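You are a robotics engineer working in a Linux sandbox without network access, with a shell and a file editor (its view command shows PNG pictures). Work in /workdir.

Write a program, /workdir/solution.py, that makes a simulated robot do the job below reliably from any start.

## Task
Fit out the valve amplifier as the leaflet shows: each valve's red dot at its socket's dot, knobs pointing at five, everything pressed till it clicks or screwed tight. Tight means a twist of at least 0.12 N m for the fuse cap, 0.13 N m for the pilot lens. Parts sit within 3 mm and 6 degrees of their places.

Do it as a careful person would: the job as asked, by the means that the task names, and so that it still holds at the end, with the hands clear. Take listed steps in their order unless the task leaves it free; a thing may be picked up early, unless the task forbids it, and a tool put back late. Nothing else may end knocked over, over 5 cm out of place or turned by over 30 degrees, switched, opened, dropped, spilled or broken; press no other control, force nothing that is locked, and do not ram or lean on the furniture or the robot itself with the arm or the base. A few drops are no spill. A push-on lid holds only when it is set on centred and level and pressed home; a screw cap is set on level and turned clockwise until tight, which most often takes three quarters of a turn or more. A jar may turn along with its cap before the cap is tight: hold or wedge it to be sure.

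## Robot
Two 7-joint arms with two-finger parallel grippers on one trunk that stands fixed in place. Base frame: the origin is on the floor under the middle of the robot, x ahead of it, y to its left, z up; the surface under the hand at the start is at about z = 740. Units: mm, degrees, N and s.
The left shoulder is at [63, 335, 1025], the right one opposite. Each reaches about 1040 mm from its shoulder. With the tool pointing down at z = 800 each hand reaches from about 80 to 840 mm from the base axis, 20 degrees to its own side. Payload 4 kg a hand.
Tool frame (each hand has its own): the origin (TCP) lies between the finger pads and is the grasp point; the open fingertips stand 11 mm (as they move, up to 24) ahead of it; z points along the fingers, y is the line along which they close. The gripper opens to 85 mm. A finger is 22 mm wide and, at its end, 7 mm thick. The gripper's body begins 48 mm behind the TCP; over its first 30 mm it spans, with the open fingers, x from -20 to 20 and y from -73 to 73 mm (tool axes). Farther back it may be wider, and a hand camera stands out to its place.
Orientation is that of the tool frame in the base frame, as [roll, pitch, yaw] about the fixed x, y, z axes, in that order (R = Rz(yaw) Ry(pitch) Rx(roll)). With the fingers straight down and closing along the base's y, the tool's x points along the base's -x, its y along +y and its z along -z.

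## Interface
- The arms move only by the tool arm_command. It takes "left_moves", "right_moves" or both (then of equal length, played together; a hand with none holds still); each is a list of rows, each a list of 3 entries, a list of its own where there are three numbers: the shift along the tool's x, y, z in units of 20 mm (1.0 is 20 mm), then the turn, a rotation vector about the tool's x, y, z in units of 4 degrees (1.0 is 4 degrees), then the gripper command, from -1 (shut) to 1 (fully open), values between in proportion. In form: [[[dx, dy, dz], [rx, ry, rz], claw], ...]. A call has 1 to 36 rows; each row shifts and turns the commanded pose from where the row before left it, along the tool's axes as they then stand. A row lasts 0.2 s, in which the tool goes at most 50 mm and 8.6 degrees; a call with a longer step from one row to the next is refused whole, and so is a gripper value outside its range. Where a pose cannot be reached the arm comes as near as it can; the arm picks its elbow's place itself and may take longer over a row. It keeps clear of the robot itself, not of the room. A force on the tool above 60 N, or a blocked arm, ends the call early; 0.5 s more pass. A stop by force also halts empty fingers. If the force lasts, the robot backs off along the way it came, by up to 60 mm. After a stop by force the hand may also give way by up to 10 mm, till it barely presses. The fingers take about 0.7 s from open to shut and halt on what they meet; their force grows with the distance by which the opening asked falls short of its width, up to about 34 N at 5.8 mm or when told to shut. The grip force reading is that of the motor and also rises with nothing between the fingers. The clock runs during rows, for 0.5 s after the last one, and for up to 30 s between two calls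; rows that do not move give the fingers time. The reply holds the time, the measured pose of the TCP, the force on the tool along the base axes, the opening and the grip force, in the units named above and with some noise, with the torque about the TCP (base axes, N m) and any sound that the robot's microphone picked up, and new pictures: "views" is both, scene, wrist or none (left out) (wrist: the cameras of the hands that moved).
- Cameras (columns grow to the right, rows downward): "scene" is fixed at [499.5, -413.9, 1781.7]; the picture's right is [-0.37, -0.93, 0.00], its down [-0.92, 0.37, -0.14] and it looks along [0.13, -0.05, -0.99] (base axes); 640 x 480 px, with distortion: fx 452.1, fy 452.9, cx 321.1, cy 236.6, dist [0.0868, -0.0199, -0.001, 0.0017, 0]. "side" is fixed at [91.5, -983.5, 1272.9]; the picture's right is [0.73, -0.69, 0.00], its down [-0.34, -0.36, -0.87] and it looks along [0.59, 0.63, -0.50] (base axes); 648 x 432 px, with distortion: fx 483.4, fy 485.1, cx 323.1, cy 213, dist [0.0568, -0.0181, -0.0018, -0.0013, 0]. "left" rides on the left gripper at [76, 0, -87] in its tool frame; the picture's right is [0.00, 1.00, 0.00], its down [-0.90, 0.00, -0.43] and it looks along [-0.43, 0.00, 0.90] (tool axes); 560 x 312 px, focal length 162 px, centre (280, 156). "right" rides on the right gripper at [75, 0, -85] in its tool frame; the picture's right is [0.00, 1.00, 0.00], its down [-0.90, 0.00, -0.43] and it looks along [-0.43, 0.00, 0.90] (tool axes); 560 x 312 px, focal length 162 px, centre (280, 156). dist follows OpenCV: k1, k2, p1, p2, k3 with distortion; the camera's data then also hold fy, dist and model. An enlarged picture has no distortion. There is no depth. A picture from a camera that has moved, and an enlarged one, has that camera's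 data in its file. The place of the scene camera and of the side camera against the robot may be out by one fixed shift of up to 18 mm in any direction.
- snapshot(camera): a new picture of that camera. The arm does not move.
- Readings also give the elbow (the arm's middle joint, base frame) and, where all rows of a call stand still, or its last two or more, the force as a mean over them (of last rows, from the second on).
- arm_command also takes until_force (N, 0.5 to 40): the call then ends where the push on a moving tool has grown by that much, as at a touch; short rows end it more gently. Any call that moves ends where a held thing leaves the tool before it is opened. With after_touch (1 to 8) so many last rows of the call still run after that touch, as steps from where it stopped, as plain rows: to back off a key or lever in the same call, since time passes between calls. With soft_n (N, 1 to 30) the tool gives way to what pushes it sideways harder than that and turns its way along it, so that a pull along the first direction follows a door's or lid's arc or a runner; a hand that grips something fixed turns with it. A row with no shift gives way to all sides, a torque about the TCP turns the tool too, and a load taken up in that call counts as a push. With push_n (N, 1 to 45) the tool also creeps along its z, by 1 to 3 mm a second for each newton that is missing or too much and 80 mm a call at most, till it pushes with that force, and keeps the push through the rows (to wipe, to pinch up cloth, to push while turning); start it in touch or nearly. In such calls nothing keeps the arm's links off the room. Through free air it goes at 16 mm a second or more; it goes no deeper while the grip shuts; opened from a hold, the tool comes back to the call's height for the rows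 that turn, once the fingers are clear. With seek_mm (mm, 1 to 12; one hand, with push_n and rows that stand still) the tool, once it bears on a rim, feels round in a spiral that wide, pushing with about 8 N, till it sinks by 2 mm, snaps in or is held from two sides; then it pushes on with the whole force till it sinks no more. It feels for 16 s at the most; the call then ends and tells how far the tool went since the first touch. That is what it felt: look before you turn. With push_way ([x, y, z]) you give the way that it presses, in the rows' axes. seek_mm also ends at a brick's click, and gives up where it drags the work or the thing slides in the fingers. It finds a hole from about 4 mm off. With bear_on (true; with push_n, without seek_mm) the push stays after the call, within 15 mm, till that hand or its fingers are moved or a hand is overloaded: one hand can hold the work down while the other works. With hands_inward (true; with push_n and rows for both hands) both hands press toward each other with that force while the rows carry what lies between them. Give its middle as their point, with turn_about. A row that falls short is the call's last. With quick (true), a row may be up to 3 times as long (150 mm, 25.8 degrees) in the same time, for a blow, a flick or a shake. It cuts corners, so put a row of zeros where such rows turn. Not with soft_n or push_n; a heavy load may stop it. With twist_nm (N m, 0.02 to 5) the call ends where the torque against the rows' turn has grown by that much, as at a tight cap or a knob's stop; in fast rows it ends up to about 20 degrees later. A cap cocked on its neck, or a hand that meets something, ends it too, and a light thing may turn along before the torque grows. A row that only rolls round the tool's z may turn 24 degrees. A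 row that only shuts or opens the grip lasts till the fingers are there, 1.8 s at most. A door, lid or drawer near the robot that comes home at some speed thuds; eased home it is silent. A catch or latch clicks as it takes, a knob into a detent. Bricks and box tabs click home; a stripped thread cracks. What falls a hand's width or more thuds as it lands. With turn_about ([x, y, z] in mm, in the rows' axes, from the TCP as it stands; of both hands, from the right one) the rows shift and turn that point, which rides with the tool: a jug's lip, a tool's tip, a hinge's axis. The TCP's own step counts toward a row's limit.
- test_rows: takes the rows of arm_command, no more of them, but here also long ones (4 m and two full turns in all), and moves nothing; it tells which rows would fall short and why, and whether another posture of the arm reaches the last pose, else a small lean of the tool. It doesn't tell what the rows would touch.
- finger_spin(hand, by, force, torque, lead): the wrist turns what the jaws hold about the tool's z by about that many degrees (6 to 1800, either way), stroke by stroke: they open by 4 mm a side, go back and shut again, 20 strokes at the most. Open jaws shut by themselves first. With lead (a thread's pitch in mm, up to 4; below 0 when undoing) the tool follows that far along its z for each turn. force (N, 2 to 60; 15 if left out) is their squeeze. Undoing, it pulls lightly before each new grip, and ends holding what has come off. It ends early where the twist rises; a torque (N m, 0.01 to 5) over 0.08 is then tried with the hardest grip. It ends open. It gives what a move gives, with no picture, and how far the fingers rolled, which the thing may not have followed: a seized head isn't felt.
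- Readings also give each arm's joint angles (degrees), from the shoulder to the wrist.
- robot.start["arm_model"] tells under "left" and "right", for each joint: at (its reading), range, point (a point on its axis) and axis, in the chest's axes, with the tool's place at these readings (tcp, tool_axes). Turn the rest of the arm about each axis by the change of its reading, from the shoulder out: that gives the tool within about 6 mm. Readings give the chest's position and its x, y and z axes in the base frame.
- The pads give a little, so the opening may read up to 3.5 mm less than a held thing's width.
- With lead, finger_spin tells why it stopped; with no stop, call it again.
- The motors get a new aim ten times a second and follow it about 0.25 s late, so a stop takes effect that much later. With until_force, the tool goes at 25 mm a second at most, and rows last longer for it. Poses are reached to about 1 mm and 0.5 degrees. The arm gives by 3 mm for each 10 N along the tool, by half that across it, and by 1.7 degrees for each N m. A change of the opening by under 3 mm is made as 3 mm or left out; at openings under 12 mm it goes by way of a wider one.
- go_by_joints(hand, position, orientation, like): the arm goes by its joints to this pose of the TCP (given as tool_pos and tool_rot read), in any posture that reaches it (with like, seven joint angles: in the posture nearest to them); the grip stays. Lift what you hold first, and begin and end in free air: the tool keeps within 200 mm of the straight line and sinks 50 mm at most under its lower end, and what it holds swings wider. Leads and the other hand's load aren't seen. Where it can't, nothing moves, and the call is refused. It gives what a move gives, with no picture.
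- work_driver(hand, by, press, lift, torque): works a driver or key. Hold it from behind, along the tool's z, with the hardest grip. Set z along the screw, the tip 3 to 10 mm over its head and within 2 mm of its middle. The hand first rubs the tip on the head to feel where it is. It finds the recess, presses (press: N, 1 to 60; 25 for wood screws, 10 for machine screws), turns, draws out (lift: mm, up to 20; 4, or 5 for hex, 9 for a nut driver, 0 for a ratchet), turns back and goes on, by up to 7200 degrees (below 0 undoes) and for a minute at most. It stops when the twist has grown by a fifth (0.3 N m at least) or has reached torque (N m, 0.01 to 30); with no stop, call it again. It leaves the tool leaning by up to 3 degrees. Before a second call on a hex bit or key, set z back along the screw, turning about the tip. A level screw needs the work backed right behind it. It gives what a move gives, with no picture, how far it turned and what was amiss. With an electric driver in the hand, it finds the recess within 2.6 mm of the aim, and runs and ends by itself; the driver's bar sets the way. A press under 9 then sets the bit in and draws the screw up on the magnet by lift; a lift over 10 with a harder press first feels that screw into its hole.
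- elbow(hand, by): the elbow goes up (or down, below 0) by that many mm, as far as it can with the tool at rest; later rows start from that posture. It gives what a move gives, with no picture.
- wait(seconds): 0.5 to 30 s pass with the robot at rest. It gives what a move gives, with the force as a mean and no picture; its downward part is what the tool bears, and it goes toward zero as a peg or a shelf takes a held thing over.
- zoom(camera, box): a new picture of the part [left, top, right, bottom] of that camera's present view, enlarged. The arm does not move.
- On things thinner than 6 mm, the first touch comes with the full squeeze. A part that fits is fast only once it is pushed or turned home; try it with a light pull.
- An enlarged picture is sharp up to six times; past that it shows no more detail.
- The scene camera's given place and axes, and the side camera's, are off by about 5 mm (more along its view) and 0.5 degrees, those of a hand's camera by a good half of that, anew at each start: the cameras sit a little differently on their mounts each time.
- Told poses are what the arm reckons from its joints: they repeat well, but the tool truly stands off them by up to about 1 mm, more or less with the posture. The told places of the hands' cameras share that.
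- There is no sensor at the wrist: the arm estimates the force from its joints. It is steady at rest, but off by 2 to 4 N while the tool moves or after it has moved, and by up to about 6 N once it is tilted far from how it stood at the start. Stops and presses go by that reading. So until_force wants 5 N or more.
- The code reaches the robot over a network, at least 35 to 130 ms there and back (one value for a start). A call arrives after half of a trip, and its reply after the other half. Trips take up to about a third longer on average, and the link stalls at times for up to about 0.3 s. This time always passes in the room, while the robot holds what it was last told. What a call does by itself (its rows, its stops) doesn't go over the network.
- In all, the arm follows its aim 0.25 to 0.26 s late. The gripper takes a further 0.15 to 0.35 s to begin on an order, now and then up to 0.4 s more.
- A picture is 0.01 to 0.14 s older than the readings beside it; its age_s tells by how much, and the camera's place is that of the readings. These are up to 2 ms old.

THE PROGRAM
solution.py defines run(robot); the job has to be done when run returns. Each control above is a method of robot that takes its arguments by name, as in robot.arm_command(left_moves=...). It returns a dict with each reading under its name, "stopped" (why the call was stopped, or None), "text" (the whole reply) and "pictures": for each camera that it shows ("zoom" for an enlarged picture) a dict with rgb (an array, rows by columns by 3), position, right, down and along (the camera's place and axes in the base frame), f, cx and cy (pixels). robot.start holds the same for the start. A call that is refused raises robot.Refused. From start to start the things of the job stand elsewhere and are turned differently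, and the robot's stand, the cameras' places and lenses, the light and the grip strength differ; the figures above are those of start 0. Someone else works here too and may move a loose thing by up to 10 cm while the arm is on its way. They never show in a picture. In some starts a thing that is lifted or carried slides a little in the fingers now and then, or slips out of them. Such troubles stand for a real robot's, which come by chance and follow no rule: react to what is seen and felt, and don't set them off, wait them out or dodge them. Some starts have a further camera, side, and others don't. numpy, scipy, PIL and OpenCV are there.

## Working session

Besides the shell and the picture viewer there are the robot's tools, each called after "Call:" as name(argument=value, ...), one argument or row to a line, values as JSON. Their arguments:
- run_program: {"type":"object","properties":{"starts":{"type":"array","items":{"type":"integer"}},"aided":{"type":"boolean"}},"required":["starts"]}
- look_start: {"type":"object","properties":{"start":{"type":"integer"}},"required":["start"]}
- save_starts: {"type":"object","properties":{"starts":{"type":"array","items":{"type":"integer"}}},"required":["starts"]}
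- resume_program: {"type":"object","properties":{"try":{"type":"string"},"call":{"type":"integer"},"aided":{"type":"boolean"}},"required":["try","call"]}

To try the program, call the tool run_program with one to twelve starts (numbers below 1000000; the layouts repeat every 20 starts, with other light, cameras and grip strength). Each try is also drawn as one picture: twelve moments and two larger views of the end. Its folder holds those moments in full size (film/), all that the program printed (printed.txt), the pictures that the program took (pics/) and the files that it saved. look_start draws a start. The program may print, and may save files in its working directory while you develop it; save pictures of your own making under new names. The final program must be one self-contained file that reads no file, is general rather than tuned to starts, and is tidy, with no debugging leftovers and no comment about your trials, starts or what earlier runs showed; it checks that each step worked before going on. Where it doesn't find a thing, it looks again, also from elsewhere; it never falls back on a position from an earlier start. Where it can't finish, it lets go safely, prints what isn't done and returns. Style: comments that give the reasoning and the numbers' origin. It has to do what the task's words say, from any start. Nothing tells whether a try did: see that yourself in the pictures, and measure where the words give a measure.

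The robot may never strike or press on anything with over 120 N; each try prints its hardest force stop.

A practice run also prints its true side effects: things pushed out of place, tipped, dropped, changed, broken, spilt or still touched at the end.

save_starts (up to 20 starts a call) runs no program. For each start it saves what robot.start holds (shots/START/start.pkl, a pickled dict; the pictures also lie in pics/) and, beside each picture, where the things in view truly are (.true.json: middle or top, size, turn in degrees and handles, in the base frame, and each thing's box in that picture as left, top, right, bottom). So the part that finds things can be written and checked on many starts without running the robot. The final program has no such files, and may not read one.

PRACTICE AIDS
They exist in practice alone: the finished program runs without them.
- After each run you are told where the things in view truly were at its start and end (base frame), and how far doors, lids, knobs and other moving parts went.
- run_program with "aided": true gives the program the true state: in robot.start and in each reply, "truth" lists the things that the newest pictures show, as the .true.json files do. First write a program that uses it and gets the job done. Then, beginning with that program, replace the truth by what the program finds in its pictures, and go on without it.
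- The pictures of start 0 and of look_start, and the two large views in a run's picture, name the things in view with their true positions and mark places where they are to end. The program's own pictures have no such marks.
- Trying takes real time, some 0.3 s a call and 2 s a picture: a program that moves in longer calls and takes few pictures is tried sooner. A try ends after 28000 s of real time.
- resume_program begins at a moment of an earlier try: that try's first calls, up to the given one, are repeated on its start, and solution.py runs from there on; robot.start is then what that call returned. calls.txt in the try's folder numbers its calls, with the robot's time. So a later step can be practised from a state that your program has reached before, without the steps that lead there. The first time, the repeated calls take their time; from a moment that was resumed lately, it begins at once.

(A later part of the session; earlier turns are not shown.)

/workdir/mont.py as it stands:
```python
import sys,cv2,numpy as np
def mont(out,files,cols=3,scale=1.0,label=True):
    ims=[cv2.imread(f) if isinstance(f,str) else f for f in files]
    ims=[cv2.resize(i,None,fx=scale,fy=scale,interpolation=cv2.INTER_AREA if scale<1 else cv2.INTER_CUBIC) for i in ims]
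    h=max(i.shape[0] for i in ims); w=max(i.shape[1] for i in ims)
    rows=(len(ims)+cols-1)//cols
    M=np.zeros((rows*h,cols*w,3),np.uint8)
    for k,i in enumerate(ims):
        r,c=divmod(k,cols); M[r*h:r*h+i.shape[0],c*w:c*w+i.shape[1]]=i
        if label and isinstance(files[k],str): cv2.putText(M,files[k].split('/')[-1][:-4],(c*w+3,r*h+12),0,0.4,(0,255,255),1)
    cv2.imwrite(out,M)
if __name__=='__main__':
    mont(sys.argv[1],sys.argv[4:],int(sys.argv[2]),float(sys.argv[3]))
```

View /workdir/v/a.png

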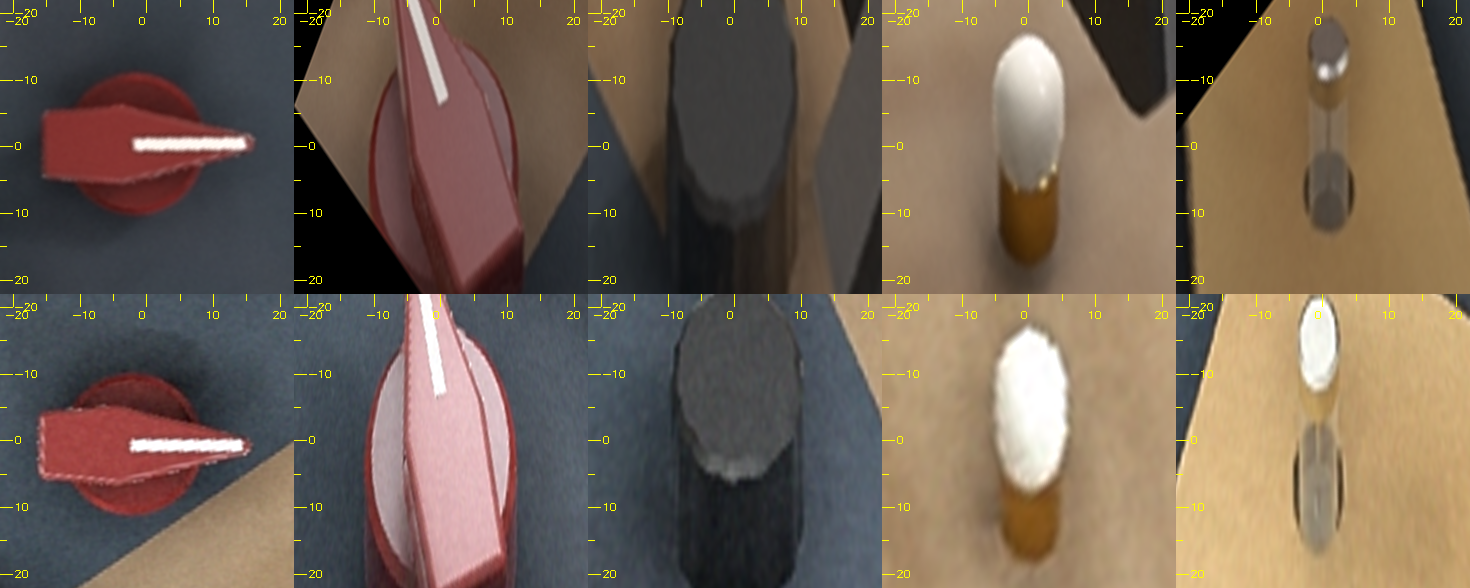

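View /workdir/v/b.png

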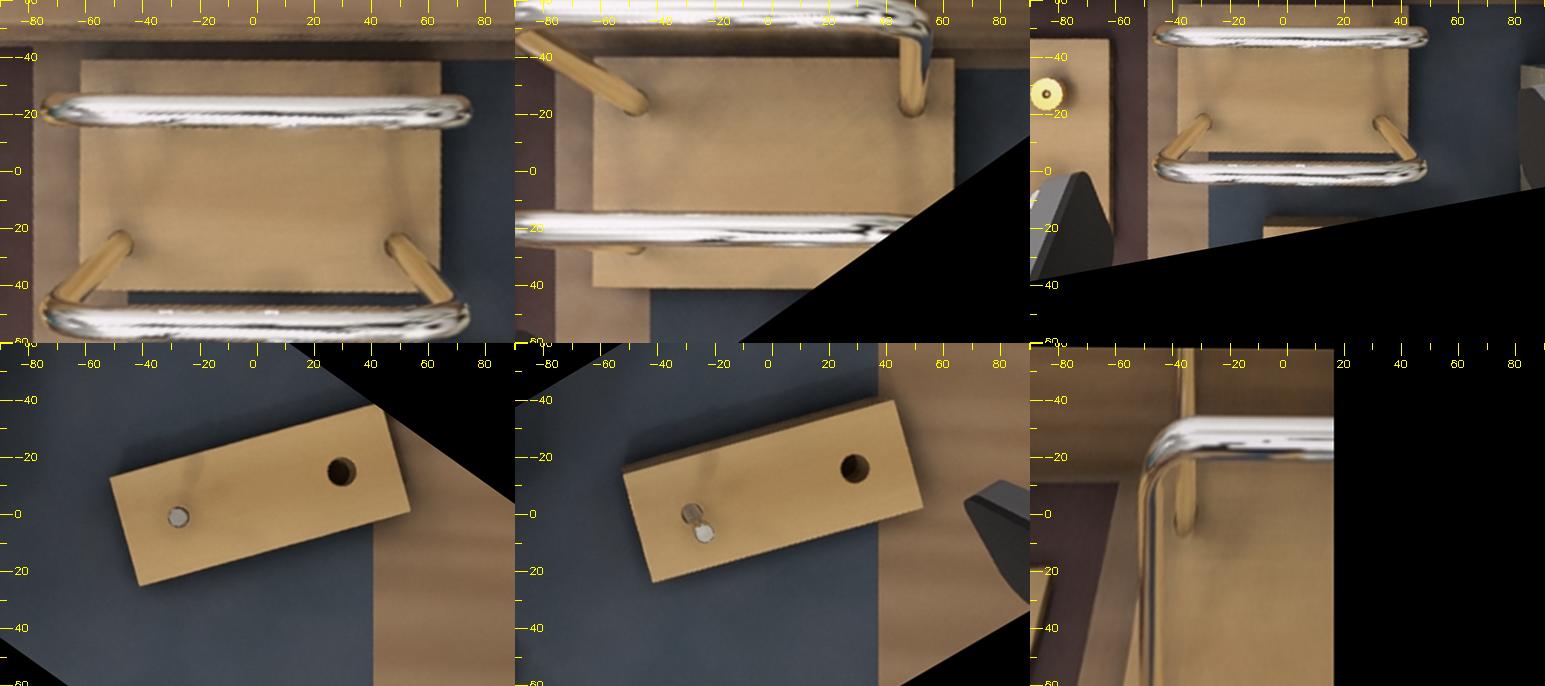

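```bash
cd /workdir; ls; cat src/10_base.py; cat dev/data.py; cat exp/lib.py
```

```text
b.sh
dev
exp
mont.py
pics
rect.py
runs
shots
solution.py
src
start0
v
UP = np.array([0.0, 0.0, 1.0])


class Trouble(Exception):
    """A step did not work; the caller looks again and tries once more."""


def vec(*values):
    return np.array(values, float)


def unit(v):
    return v / (np.linalg.norm(v, axis=-1, keepdims=True) + 1e-12)


def turn(axis, degrees):
    return Rotation.from_rotvec(unit(np.asarray(axis, float)) * np.radians(degrees)).as_matrix()


def level(azimuth):
    """The level unit vector (or vectors) with this azimuth."""
    a = np.radians(azimuth)
    return np.stack([np.cos(a), np.sin(a), 0 * a], -1)


def azimuth_of(v):
    return np.degrees(np.arctan2(v[1], v[0]))


def wrap(degrees, about=0.0):
    return (degrees - about + 180) % 360 - 180 + about


def angle_between(a, b):
    return np.degrees(np.arccos(np.clip(unit(a) @ unit(b), -1, 1)))


def grid(*ranges):
    """All combinations of the given values, one to a row."""
    return np.stack(np.meshgrid(*ranges, indexing="ij"), -1).reshape(-1, len(ranges)).astype(float)


def attitude(heading, pitch=0.0, roll=0.0):
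    """The tool's axes. With pitch and roll zero the fingers point down and the camera is on the
    side of `heading`. Pitch swings the fingers toward that side and keeps the closing line level;
    roll tips the closing line."""
    return turn(UP, heading) @ turn([1, 0, 0], roll) @ turn([0, 1, 0], -pitch) @ np.diag([1.0, -1.0, -1.0])


def angles_of(axes):
    """Heading, pitch and roll: the inverse of attitude()."""
    heading = azimuth_of(axes[:, 1]) + 90
    roll = -np.degrees(np.arcsin(np.clip(axes[2, 1], -1, 1)))
    fingers = (turn(UP, heading) @ turn([1, 0, 0], roll)).T @ axes[:, 2]
    return vec(wrap(heading), np.degrees(np.arctan2(fingers[0], -fingers[2])), roll)
import sys,glob,pickle,numpy as np,cv2
sys.path.insert(0,'/workdir'); sys.path.insert(0,'/workdir/exp')
from mont import mont
np.set_printoptions(precision=2,suppress=True,linewidth=200)
def load(i):
    L=pickle.load(open(glob.glob(f'/workdir/runs/01[56]_start{120+i}/log.pkl')[0],'rb')); T=L.pop(); return L,T
import numpy as np, cv2, time, os, pickle
from scipy.spatial.transform import Rotation as Rot
np.set_printoptions(precision=2,suppress=True,linewidth=200)
def A(*a): return np.array(a,float)
def unit(v): return v/np.linalg.norm(v)
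def rv(axis,deg): return Rot.from_rotvec(unit(np.asarray(axis,float))*np.radians(deg)).as_matrix()
DOWN=np.diag([-1.,1,-1])
def ori(yaw=0,lean=0,side=0):
    # yaw 0: camera on the robot's side; lean>0: fingers point outward along yaw
    return rv([0,0,1],yaw)@rv([0,1,0],-lean)@rv([1,0,0],side)@DOWN
def project(p,P):
    d=np.asarray(P,float)-p['position']; x=d@p['right']; y=d@p['down']; z=d@p['along']
    x=x/z;y=y/z
    if 'dist' in p:
        k1,k2,p1,p2,k3=p['dist']; r2=x*x+y*y; k=1+k1*r2+k2*r2*r2+k3*r2**3
        x,y=x*k+2*p1*x*y+p2*(r2+2*x*x), y*k+p1*(r2+2*y*y)+2*p2*x*y
    return np.stack([p['f']*x+p['cx'],p.get('fy',p['f'])*y+p['cy']],-1)
SH=A(60,-330,1025)
def st(twist,lean=0,way=0):
    return rv([np.sin(np.radians(way)),-np.cos(np.radians(way)),0],lean)@rv([0,0,1],twist)@DOWN
def split(R):
    z=R[:,2]; ax=np.cross([0,0,-1.],z); n=np.linalg.norm(ax); sw=ax/n*np.arctan2(n,-z[2]) if n>1e-9 else np.zeros(3)
    M=Rot.from_rotvec(-sw).as_matrix()@R@DOWN
    return sw,np.degrees(np.arctan2(M[1,0],M[0,0]))
def azim(p,R):
    w=p-309.5*R[:,2]-SH; return np.degrees(np.arctan2(w[1],w[0]))
def wrap(a,mid=0): return (a-mid+180)%360-180+mid
LOG=[]
class Arm:
    def __init__(s,robot,hand='right'):
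        s.robot=robot; s.hand=hand; s.upd(robot.start); s.g=float(np.clip(s.w/42.5-1,-1,1)); s.verbose=True
    def upd(s,r):
        h=s.hand
        s.r=r; s.p=np.array(r[h+'_tool_pos'],float); s.R=Rot.from_euler('xyz',r[h+'_tool_rot'],degrees=True).as_matrix()
        s.F=np.array(r[h+'_force']); s.T=np.array(r[h+'_wrist_torque']); s.w=r[h+'_width']; s.q=np.array(r[h+'_joint angles']); s.ff=r[h+'_finger_force']
    def show(s,tag=''):
        extra=[l for l in s.r['text'].split('\n') if not l.startswith(('left_','right_','clock','chest','right joints allow','left joints allow'))]
        say(tag,'t%.1f'%s.r['clock'],'p',s.p,'z',s.R[:,2],'F',s.F,'T',s.T,'w',s.w,s.ff,(s.r['stopped'] or '')[:70],[e[:200] for e in extra if e!=s.r['stopped']])
    def cmd(s,rows,**kw):
        kw.setdefault('views','none')
        r=s.robot.arm_command(**{s.hand+'_moves':rows},**kw); s.upd(r); return r
    def rows(s,way,step=40,turn=8):
        p,R=s.p,s.R; rows=[]; t=None
        for P,Q in way:
            P=np.asarray(P,float); s0,t0=split(R); s1,t1=split(Q)
            t0=wrap(t0,azim(p,R)+s.q[6]+160) if t is None else t
            t1=wrap(t1,t0) if abs(wrap(t1-t0))<25 else wrap(t1,azim(P,Q)+160)
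            ang=np.hypot(np.degrees(np.linalg.norm(s1-s0)),t1-t0)*1.0
            n=int(max(1,np.ceil(np.linalg.norm(P-p)/step),np.ceil(ang/turn)))
            while True:
                Rs=[Rot.from_rotvec(s0+(s1-s0)*i/n).as_matrix()@rv([0,0,1],t0+(t1-t0)*i/n)@DOWN for i in range(n+1)]
                ws=[np.degrees(Rot.from_matrix(Rs[i].T@Rs[i+1]).as_rotvec()) for i in range(n)]
                if max(np.linalg.norm(w) for w in ws)<=8.4: break
                n+=1
            for i in range(n):
                rows.append([list(map(float,Rs[i].T@(P-p)/n/20)),list(map(float,ws[i]/4)),s.g])
            p,R,t=P,Q,t1
        return rows
    def go(s,P,Q=None,step=40,turn=8,w=None,**kw):
        if Q is None: Q=s.R
        if w is not None: s.g=float(np.clip(w/42.5-1,-1,1))
        while True:
            rows=s.rows([(P,Q)],step,turn)
            r=s.cmd(rows[:36],**kw)
            if len(rows)<=36 or r['stopped']: return r
    def grip(s,w):
        s.g=float(np.clip(w/42.5-1,-1,1)); return s.cmd([[[0,0,0],[0,0,0],s.g]])
    def still(s,n,**kw): return s.cmd([[[0,0,0],[0,0,0],s.g]]*n,**kw)
    def cam(s):
        c=s.robot.start['pictures'].get(s.hand) if 'pictures' in s.robot.start else None
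        return dict(position=s.p+s.R@A(75.7,0,-86),right=s.R@A(0,1,0),down=s.R@A(-.902,0,-.431),along=s.R@A(-.431,0,.902),f=162.,cx=280.,cy=156.)
    def zoom(s,P,k,tag=''):
        u,v=project(s.cam(),P); w,h=280/k,156/k
        u=np.clip(u,w,560-w); v=np.clip(v,h,312-h)
        r=s.robot.zoom(camera=s.hand,box=[float(u-w),float(v-h),float(u+w),float(v+h)])
        p=r['pictures']['zoom']; LOG.append(dict(p,tag=tag,tp=s.p.copy(),tR=s.R.copy(),w=s.w)); return p
    def look(s,P,dist,R,off=0):
        d=R@rv([0,1,0],off)@A(-.431,0,.902)
        return s.go(np.asarray(P,float)-d*dist-R@A(75.7,0,-86),R)
def fixed_zoom(robot,cam,P,k=6,start=None):
    c=(start or robot.start)['pictures'][cam]; H,W=c['rgb'].shape[:2]; u,v=project(c,P); w,h=W/2/k,H/2/k
    u=np.clip(u,w,W-w); v=np.clip(v,h,H-h)
    return robot.zoom(camera=cam,box=[float(u-w),float(v-h),float(u+w),float(v+h)])['pictures']['zoom']
def say(*a):
    print(*a,file=open('log.txt','a'))
def dump(): pickle.dump(LOG,open('log.pkl','wb'))
UP=A(0,0,1)
def tip(w): return 11+np.sqrt(57.15**2-(w/2-5.5)**2)-43.5
def ch(u,v,h=0): return A(740.4,-490.1,793.5)+rv(UP,-0.13)@A(u,v,h)
def pose(G,R,w,back=10): return np.asarray(G,float)-R[:,2]*(tip(w)-back)
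def settle(a,P,R):
    a.go(P,R); a.go(P,R)
def pick(a,G,R,w,back=10,gap=12,lift=60,hi=950):
    P=pose(G,R,w,back)
    a.go(A(a.p[0],a.p[1],max(a.p[2],hi)))
    a.go(A(P[0],P[1],hi),R,w=w+gap); a.go(P+UP*35,R); a.go(P,R,step=15); a.go(P,R); a.show('at')
    a.grip(0); a.show('shut'); a.zoom(G,3,'held')
    a.go(P+UP*lift,R,step=15); a.show('lifted'); a.zoom(G+UP*lift,3,'held')
def carry(a,P,R,hi=980):
    a.go(A(a.p[0],a.p[1],max(a.p[2],hi))); a.go(A(P[0],P[1],max(hi,P[2])),R); a.go(P,R,step=25); a.go(P,R); a.show('above')
def push(a,n,rows=10,**kw):
    a.still(rows,push_n=n,push_way=list(map(float,a.R.T@-UP)),**kw); a.show('push %s %s'%(n,kw))
def leave(a,w):
    a.grip(w); a.show('open'); a.go(a.p+UP*60,step=20)

def truth(a,name,near,cam='side'):
    r=a.robot.snapshot(camera=cam); T=[t for t in r.get('truth',[]) if name in t['name']]
    if not T: return None
    t=min(T,key=lambda t:np.linalg.norm(A(*t['centre'])-near)); return t['centre'],t['yaw'],t['tilt']
def az(v): return np.degrees(np.arctan2(v[1],v[0]))
def hd(a): return A(np.cos(np.radians(a)),np.sin(np.radians(a)),0)
def upright(a,c,ang,L,w,hG,back,phi,spot,way,z0=740):
    ax=hd(ang); G=A(*c)+ax*(hG-L/2); R0=st(ang+180,phi,ang+180); R1=st(way+180,90-phi,way)
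    pick(a,G,R0,w,back=back,gap=14,hi=920); say('q',a.q)
    P=pose(A(*spot,z0+hG),R1,w,back)
    carry(a,P+UP*12,R1,hi=900); say('q',a.q,a.r['right_elbow']); a.zoom(A(*spot,z0+hG/2),3,'above'); a.robot.snapshot(camera='side')
    a.go(a.p-UP*20,R1,step=1.5,until_force=5); a.show('touch'); say(a.p-P)
    fixed_zoom(a.robot,'side',A(*spot,z0+30),4)
    a.grip(w+20); a.go(a.p-a.R[:,2]*25+UP*5); a.go(a.p+UP*110); fixed_zoom(a.robot,'side',A(*spot,z0+30),4)
```

```bash
cd /workdir; cat exp/ba.py; cat dev/cal0.py; cat dev/grey.py; cat exp/e12.py; ls v | head -100
```

```text
import sys; sys.path.insert(0,'exp'); sys.path.insert(0,'.')
from lib import *
from scipy.optimize import least_squares
def reds(rgb):
    f=rgb.astype(np.float32); r,g,b=f[...,0],f[...,1],f[...,2]
    s=(r-g)/(r+g+10)
    n,lab,stt,cen=cv2.connectedComponentsWithStats(((s>0.3)&(r>110)).astype(np.uint8))
    out=[]
    for i in range(1,n):
        x,y,w,h,a=stt[i]
        if a<12 or x<2 or y<2 or x+w>rgb.shape[1]-2 or y+h>rgb.shape[0]-2 or a<0.6*w*h: continue
        m=cv2.dilate((lab==i).astype(np.uint8),np.ones((5,5)))>0
        ring=(cv2.dilate(m.astype(np.uint8),np.ones((5,5)))>0)&~m
        d=r-g; lo=np.median(d[ring]); hi=np.percentile(d[lab==i],70)
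        wt=np.clip((d-lo)/(hi-lo),0,1)*m; Y,X=np.indices(s.shape)
        out.append(((wt*X).sum()/wt.sum(),(wt*Y).sum()/wt.sum(),wt.sum()))
    return np.array(out).reshape(-1,3)
def fix(p,x):
    M=np.stack([p['right'],p['down'],p['along']],1); u,_,vt=np.linalg.svd(M); M=u@vt
    q=dict(p); q['position']=p['position']+M@x[:3]; M=M@Rot.from_rotvec(x[3:6]/100).as_matrix(); q['right'],q['down'],q['along']=M.T
    return q
def back(p,uv,z):
    uv=np.asarray(uv,float); d=p['along']+((uv[...,:1]-p['cx'])/p['f'])*p['right']+((uv[...,1:2]-p['cy'])/p['f'])*p['down']
    return p['position']+d*((z-p['position'][2])/d[...,2:3])
if __name__=='__main__':
    L=pickle.load(open('runs/005_start0/log.pkl','rb'))
    print([ (p['tR'].T@(p['position']-p['tp'])).round(2) for p in L[::14]])
    print(L[0]['tR'].T@L[0]['along'],L[0]['tR'].T@L[0]['right'],L[0]['f'],L[0]['cx'],L[0]['cy'],L[1]['f'],L[1]['cx'],L[1]['cy'])
    p=L[0]; D=back(p,reds(p['rgb'])[:,:2],785); print(D)
    D=D[(D[:,0]>690)&(D[:,1]<-400)]; D=D[np.lexsort((D[:,1],(D[:,0]/30).round()))]
    obs=[]
    for k,p in enumerate(L):
        for u in reds(p['rgb']):
            d=np.linalg.norm(back(p,u[:2],785)-D,axis=1)
            if d.min()<12: obs.append((k,d.argmin(),u[:2]))
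    for off in (0,0.5):
      def res(x):
        C=[fix(p,x) for p in L]; P=x[6:].reshape(-1,3)
        return np.concatenate([(project(C[k],P[j])-u-off)/C[k]['f']*np.linalg.norm(P[j]-C[k]['position']) for k,j,u in obs])
      s=least_squares(res,np.r_[np.zeros(6),D.ravel()],loss='soft_l1',f_scale=0.3)
      print(off,s.x[:6],s.x[6:].reshape(-1,3),len(obs),s.fun.std())
      r=s.fun.reshape(-1,2); ks=np.array([o[0] for o in obs])
      print(np.array([r[ks//7==v].mean(0) for v in range(12)]).T, np.array([r[ks//7==v].std(0).max() for v in range(12)]))
      print('chassis vs detail',r[ks%7==0].mean(0),r[ks%7!=0].mean(0))
    np.save('exp/he0.npy',s.x)
from data import *
from ba import *
DOTS=np.array([(-26,20),(-26,-32),(-26,-84),(29.5,47),(29.5,-4),(29.5,-55)],float)
out={}
for i in range(20):
    L,T=load(i); P=[p for p in L if p['tag'].startswith(('cal','survey'))]
    D=np.c_[DOTS+[740,-490],np.full(6,793.5)]
    obs=[]
    for k,p in enumerate(P):
        for u in reds(p['rgb']):
            d=np.linalg.norm(back(p,u[:2],790)-D,axis=1)
            if d.min()<16: obs.append((k,d.argmin(),u[:2]+.5))
    def pts(x): return np.c_[DOTS,np.zeros(6)]@rv(UP,x[9]).T+x[6:9]
    def res(x):
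        C=[fix(p,x) for p in P]; Q=pts(x)
        return np.concatenate([(project(C[k],Q[j])-u)/C[k]['f']*np.linalg.norm(Q[j]-C[k]['position']) for k,j,u in obs])
    s=least_squares(res,np.r_[np.zeros(6),740,-490,793.5,0],loss='soft_l1',f_scale=0.3)
    r=s.fun.reshape(-1,2)
    print(i,s.x,len(obs),r.std().round(2)); out[i]=s.x
pickle.dump(out,open('/workdir/dev/cal.pkl','wb'))
from data import *
from ba import *
cal=pickle.load(open('cal.pkl','rb'))
def ortho(P,z,s=1.0,box=(330,900,-900,-20)):
    xs=np.arange(box[1],box[0],-s); ys=np.arange(box[3],box[2],-s); X,Y=np.meshgrid(xs,ys,indexing='ij')
    W=np.stack([X,Y,X*0+z],-1); out=np.zeros(X.shape+(3,),np.uint8); best=np.full(X.shape,1e9)
    for p in P:
        uv=(project(p,W)-.5).astype(np.float32); ok=(uv[...,0]>0)&(uv[...,0]<559)&(uv[...,1]>0)&(uv[...,1]<311)
        d=np.linalg.norm(W-p['position'],axis=-1); m=ok&(d<best); best[m]=d[m]
        out[m]=cv2.remap(p['rgb'],uv[...,0],uv[...,1],cv2.INTER_LINEAR)[m]
    return out
ims=[]
for i in map(int,sys.argv[1:]):
    L,T=load(i); P=[fix(p,cal[i]) for p in L if p['tag'].startswith('survey')]
    o=ortho(P,755); ref=np.median(o[180:245,320:620].reshape(-1,3),0)
    s=np.log((cv2.GaussianBlur(o.astype(np.float32),(0,0),1.0)+3)/ref); a=s[...,0]-s[...,1]+.05; b=s[...,2]-s[...,1]-.145
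    g=np.exp(-(a*a+b*b)/2/.06**2)
    ims+=[o[:,:,::-1].copy(),cv2.cvtColor((g*255).astype(np.uint8),8)]
mont('/workdir/v/a.png',ims,2)
def back(p,uv,z):
    uv=np.asarray(uv,float); d=p['along']+((uv[...,:1]-p['cx'])/p['f'])*p['right']+((uv[...,1:2]-p['cy'])/p['f'])*p['down']
    return p['position']+d*((z-p['position'][2])/d[...,2:3])
def HR(h,p=0,r=0): return rv(UP,h)@rv([1,0,0],r)@rv([0,1,0],-p)@np.diag([1.,-1,-1])
TR={}
def shot(a,box,tag):
    r=a.robot.zoom(camera='right',box=[float(b) for b in box]); p=r['pictures']['zoom']
    LOG.append(dict(p,tag=tag,box=box,tp=a.p.copy(),tR=a.R.copy(),w=a.w,truth=r.get('truth')))
    for t in r.get('truth') or []: TR[(t['name'],tuple(np.round(np.array(t['centre'])/8)))]=t
def at(a,P,k,tag):
    u,v=project(a.cam(),P); w,h=280/k,156/k
    u=np.clip(u,w,560-w); v=np.clip(v,h,312-h); shot(a,[u-w,v-h,u+w,v+h],tag)
def cam_to(a,C,R): a.go(A(*C)-R@A(75.7,0,-86),R)
def run(robot):
    l=Arm(robot,'left'); l.cmd([[list(map(float,l.R.T@(A(380,480,1080)-l.p)/16/20)),[0,0,0],1]]*16)
    a=Arm(robot); a.go(A(500,-500,1100),HR(0,10))
    for y in (-750,-470,-190):
        cam_to(a,(600,y,1220),HR(0,16))
        for v in (8,102):
            for u in (110,280): shot(a,[u,v,u+170,v+94.7],'survey%d'%y)
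    G=[]
    for p in LOG:
        f=p['rgb'].astype(int); m=(f[...,1]-np.maximum(f[...,0],f[...,2])>45)
        if m.sum()>60:
            v,u=np.nonzero(m); G.append(back(p,A(u.mean(),v.mean()),752))
    if G: TR['lens']=dict(name='pilot lens',centre=list(np.median(G,0)),foot_top_z=[740,759],yaw=0,tilt=90)
    D=A(742,-500,793.5)
    for i,(h,p,d) in enumerate([(0,25,240),(90,20,240),(-100,20,240),(0,35,150),(20,50,230)]):
        a.look(D,d,HR(h,p)); at(a,D,3 if d>200 else 2.2,'cal%d'%i)
    seen=[]
    for t in sorted(TR.values(),key=lambda t:(t['centre'][1])):
        c=A(*t['centre'])
        if not any(k in t['name'] for k in ('valve','can','pointer','pilot','fuse','rail')) or any(np.linalg.norm(c-s)<9 for s in seen): continue
        if 'rail' in t['name']: c[2]=880
        seen.append(c); azi=az(c-SH); top=max(c[2],t['foot_top_z'][1]-10); c[2]=top
        for j,(h,p) in enumerate([(0,25),(25,45)] if c[0]>680 or c[1]<-780 else [(0,25),(70,5)]):
            a.look(c,210,HR(azi+h,p)); at(a,c,3,'close%d %s'%(j,t['name'])); LOG[-1]['thing']=t
        if 'can' in t['name']:
            p=LOG[-2]; v,u=np.nonzero(p['rgb'].min(2)>165); P=back(p,np.c_[u,v].astype(float),765); P=P[np.linalg.norm(P[:,:2]-c[:2],axis=1)<27]
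            if len(P)>30:
                d=np.linalg.svd(P[:,:2]-P[:,:2].mean(0),full_matrices=False)[2][0]; h=az(d)
                for e in (0,180):
                    E=c+hd(h+e)*28; E[2]=754.5
                    a.look(E,200,HR(h+e,-10)); at(a,E,4,'end'); LOG[-1]['thing']=t
    LOG.append(list(TR.values())); dump()
a.png
b.png
sc0.png
sc12.png
sc18.png
sc6.png
```

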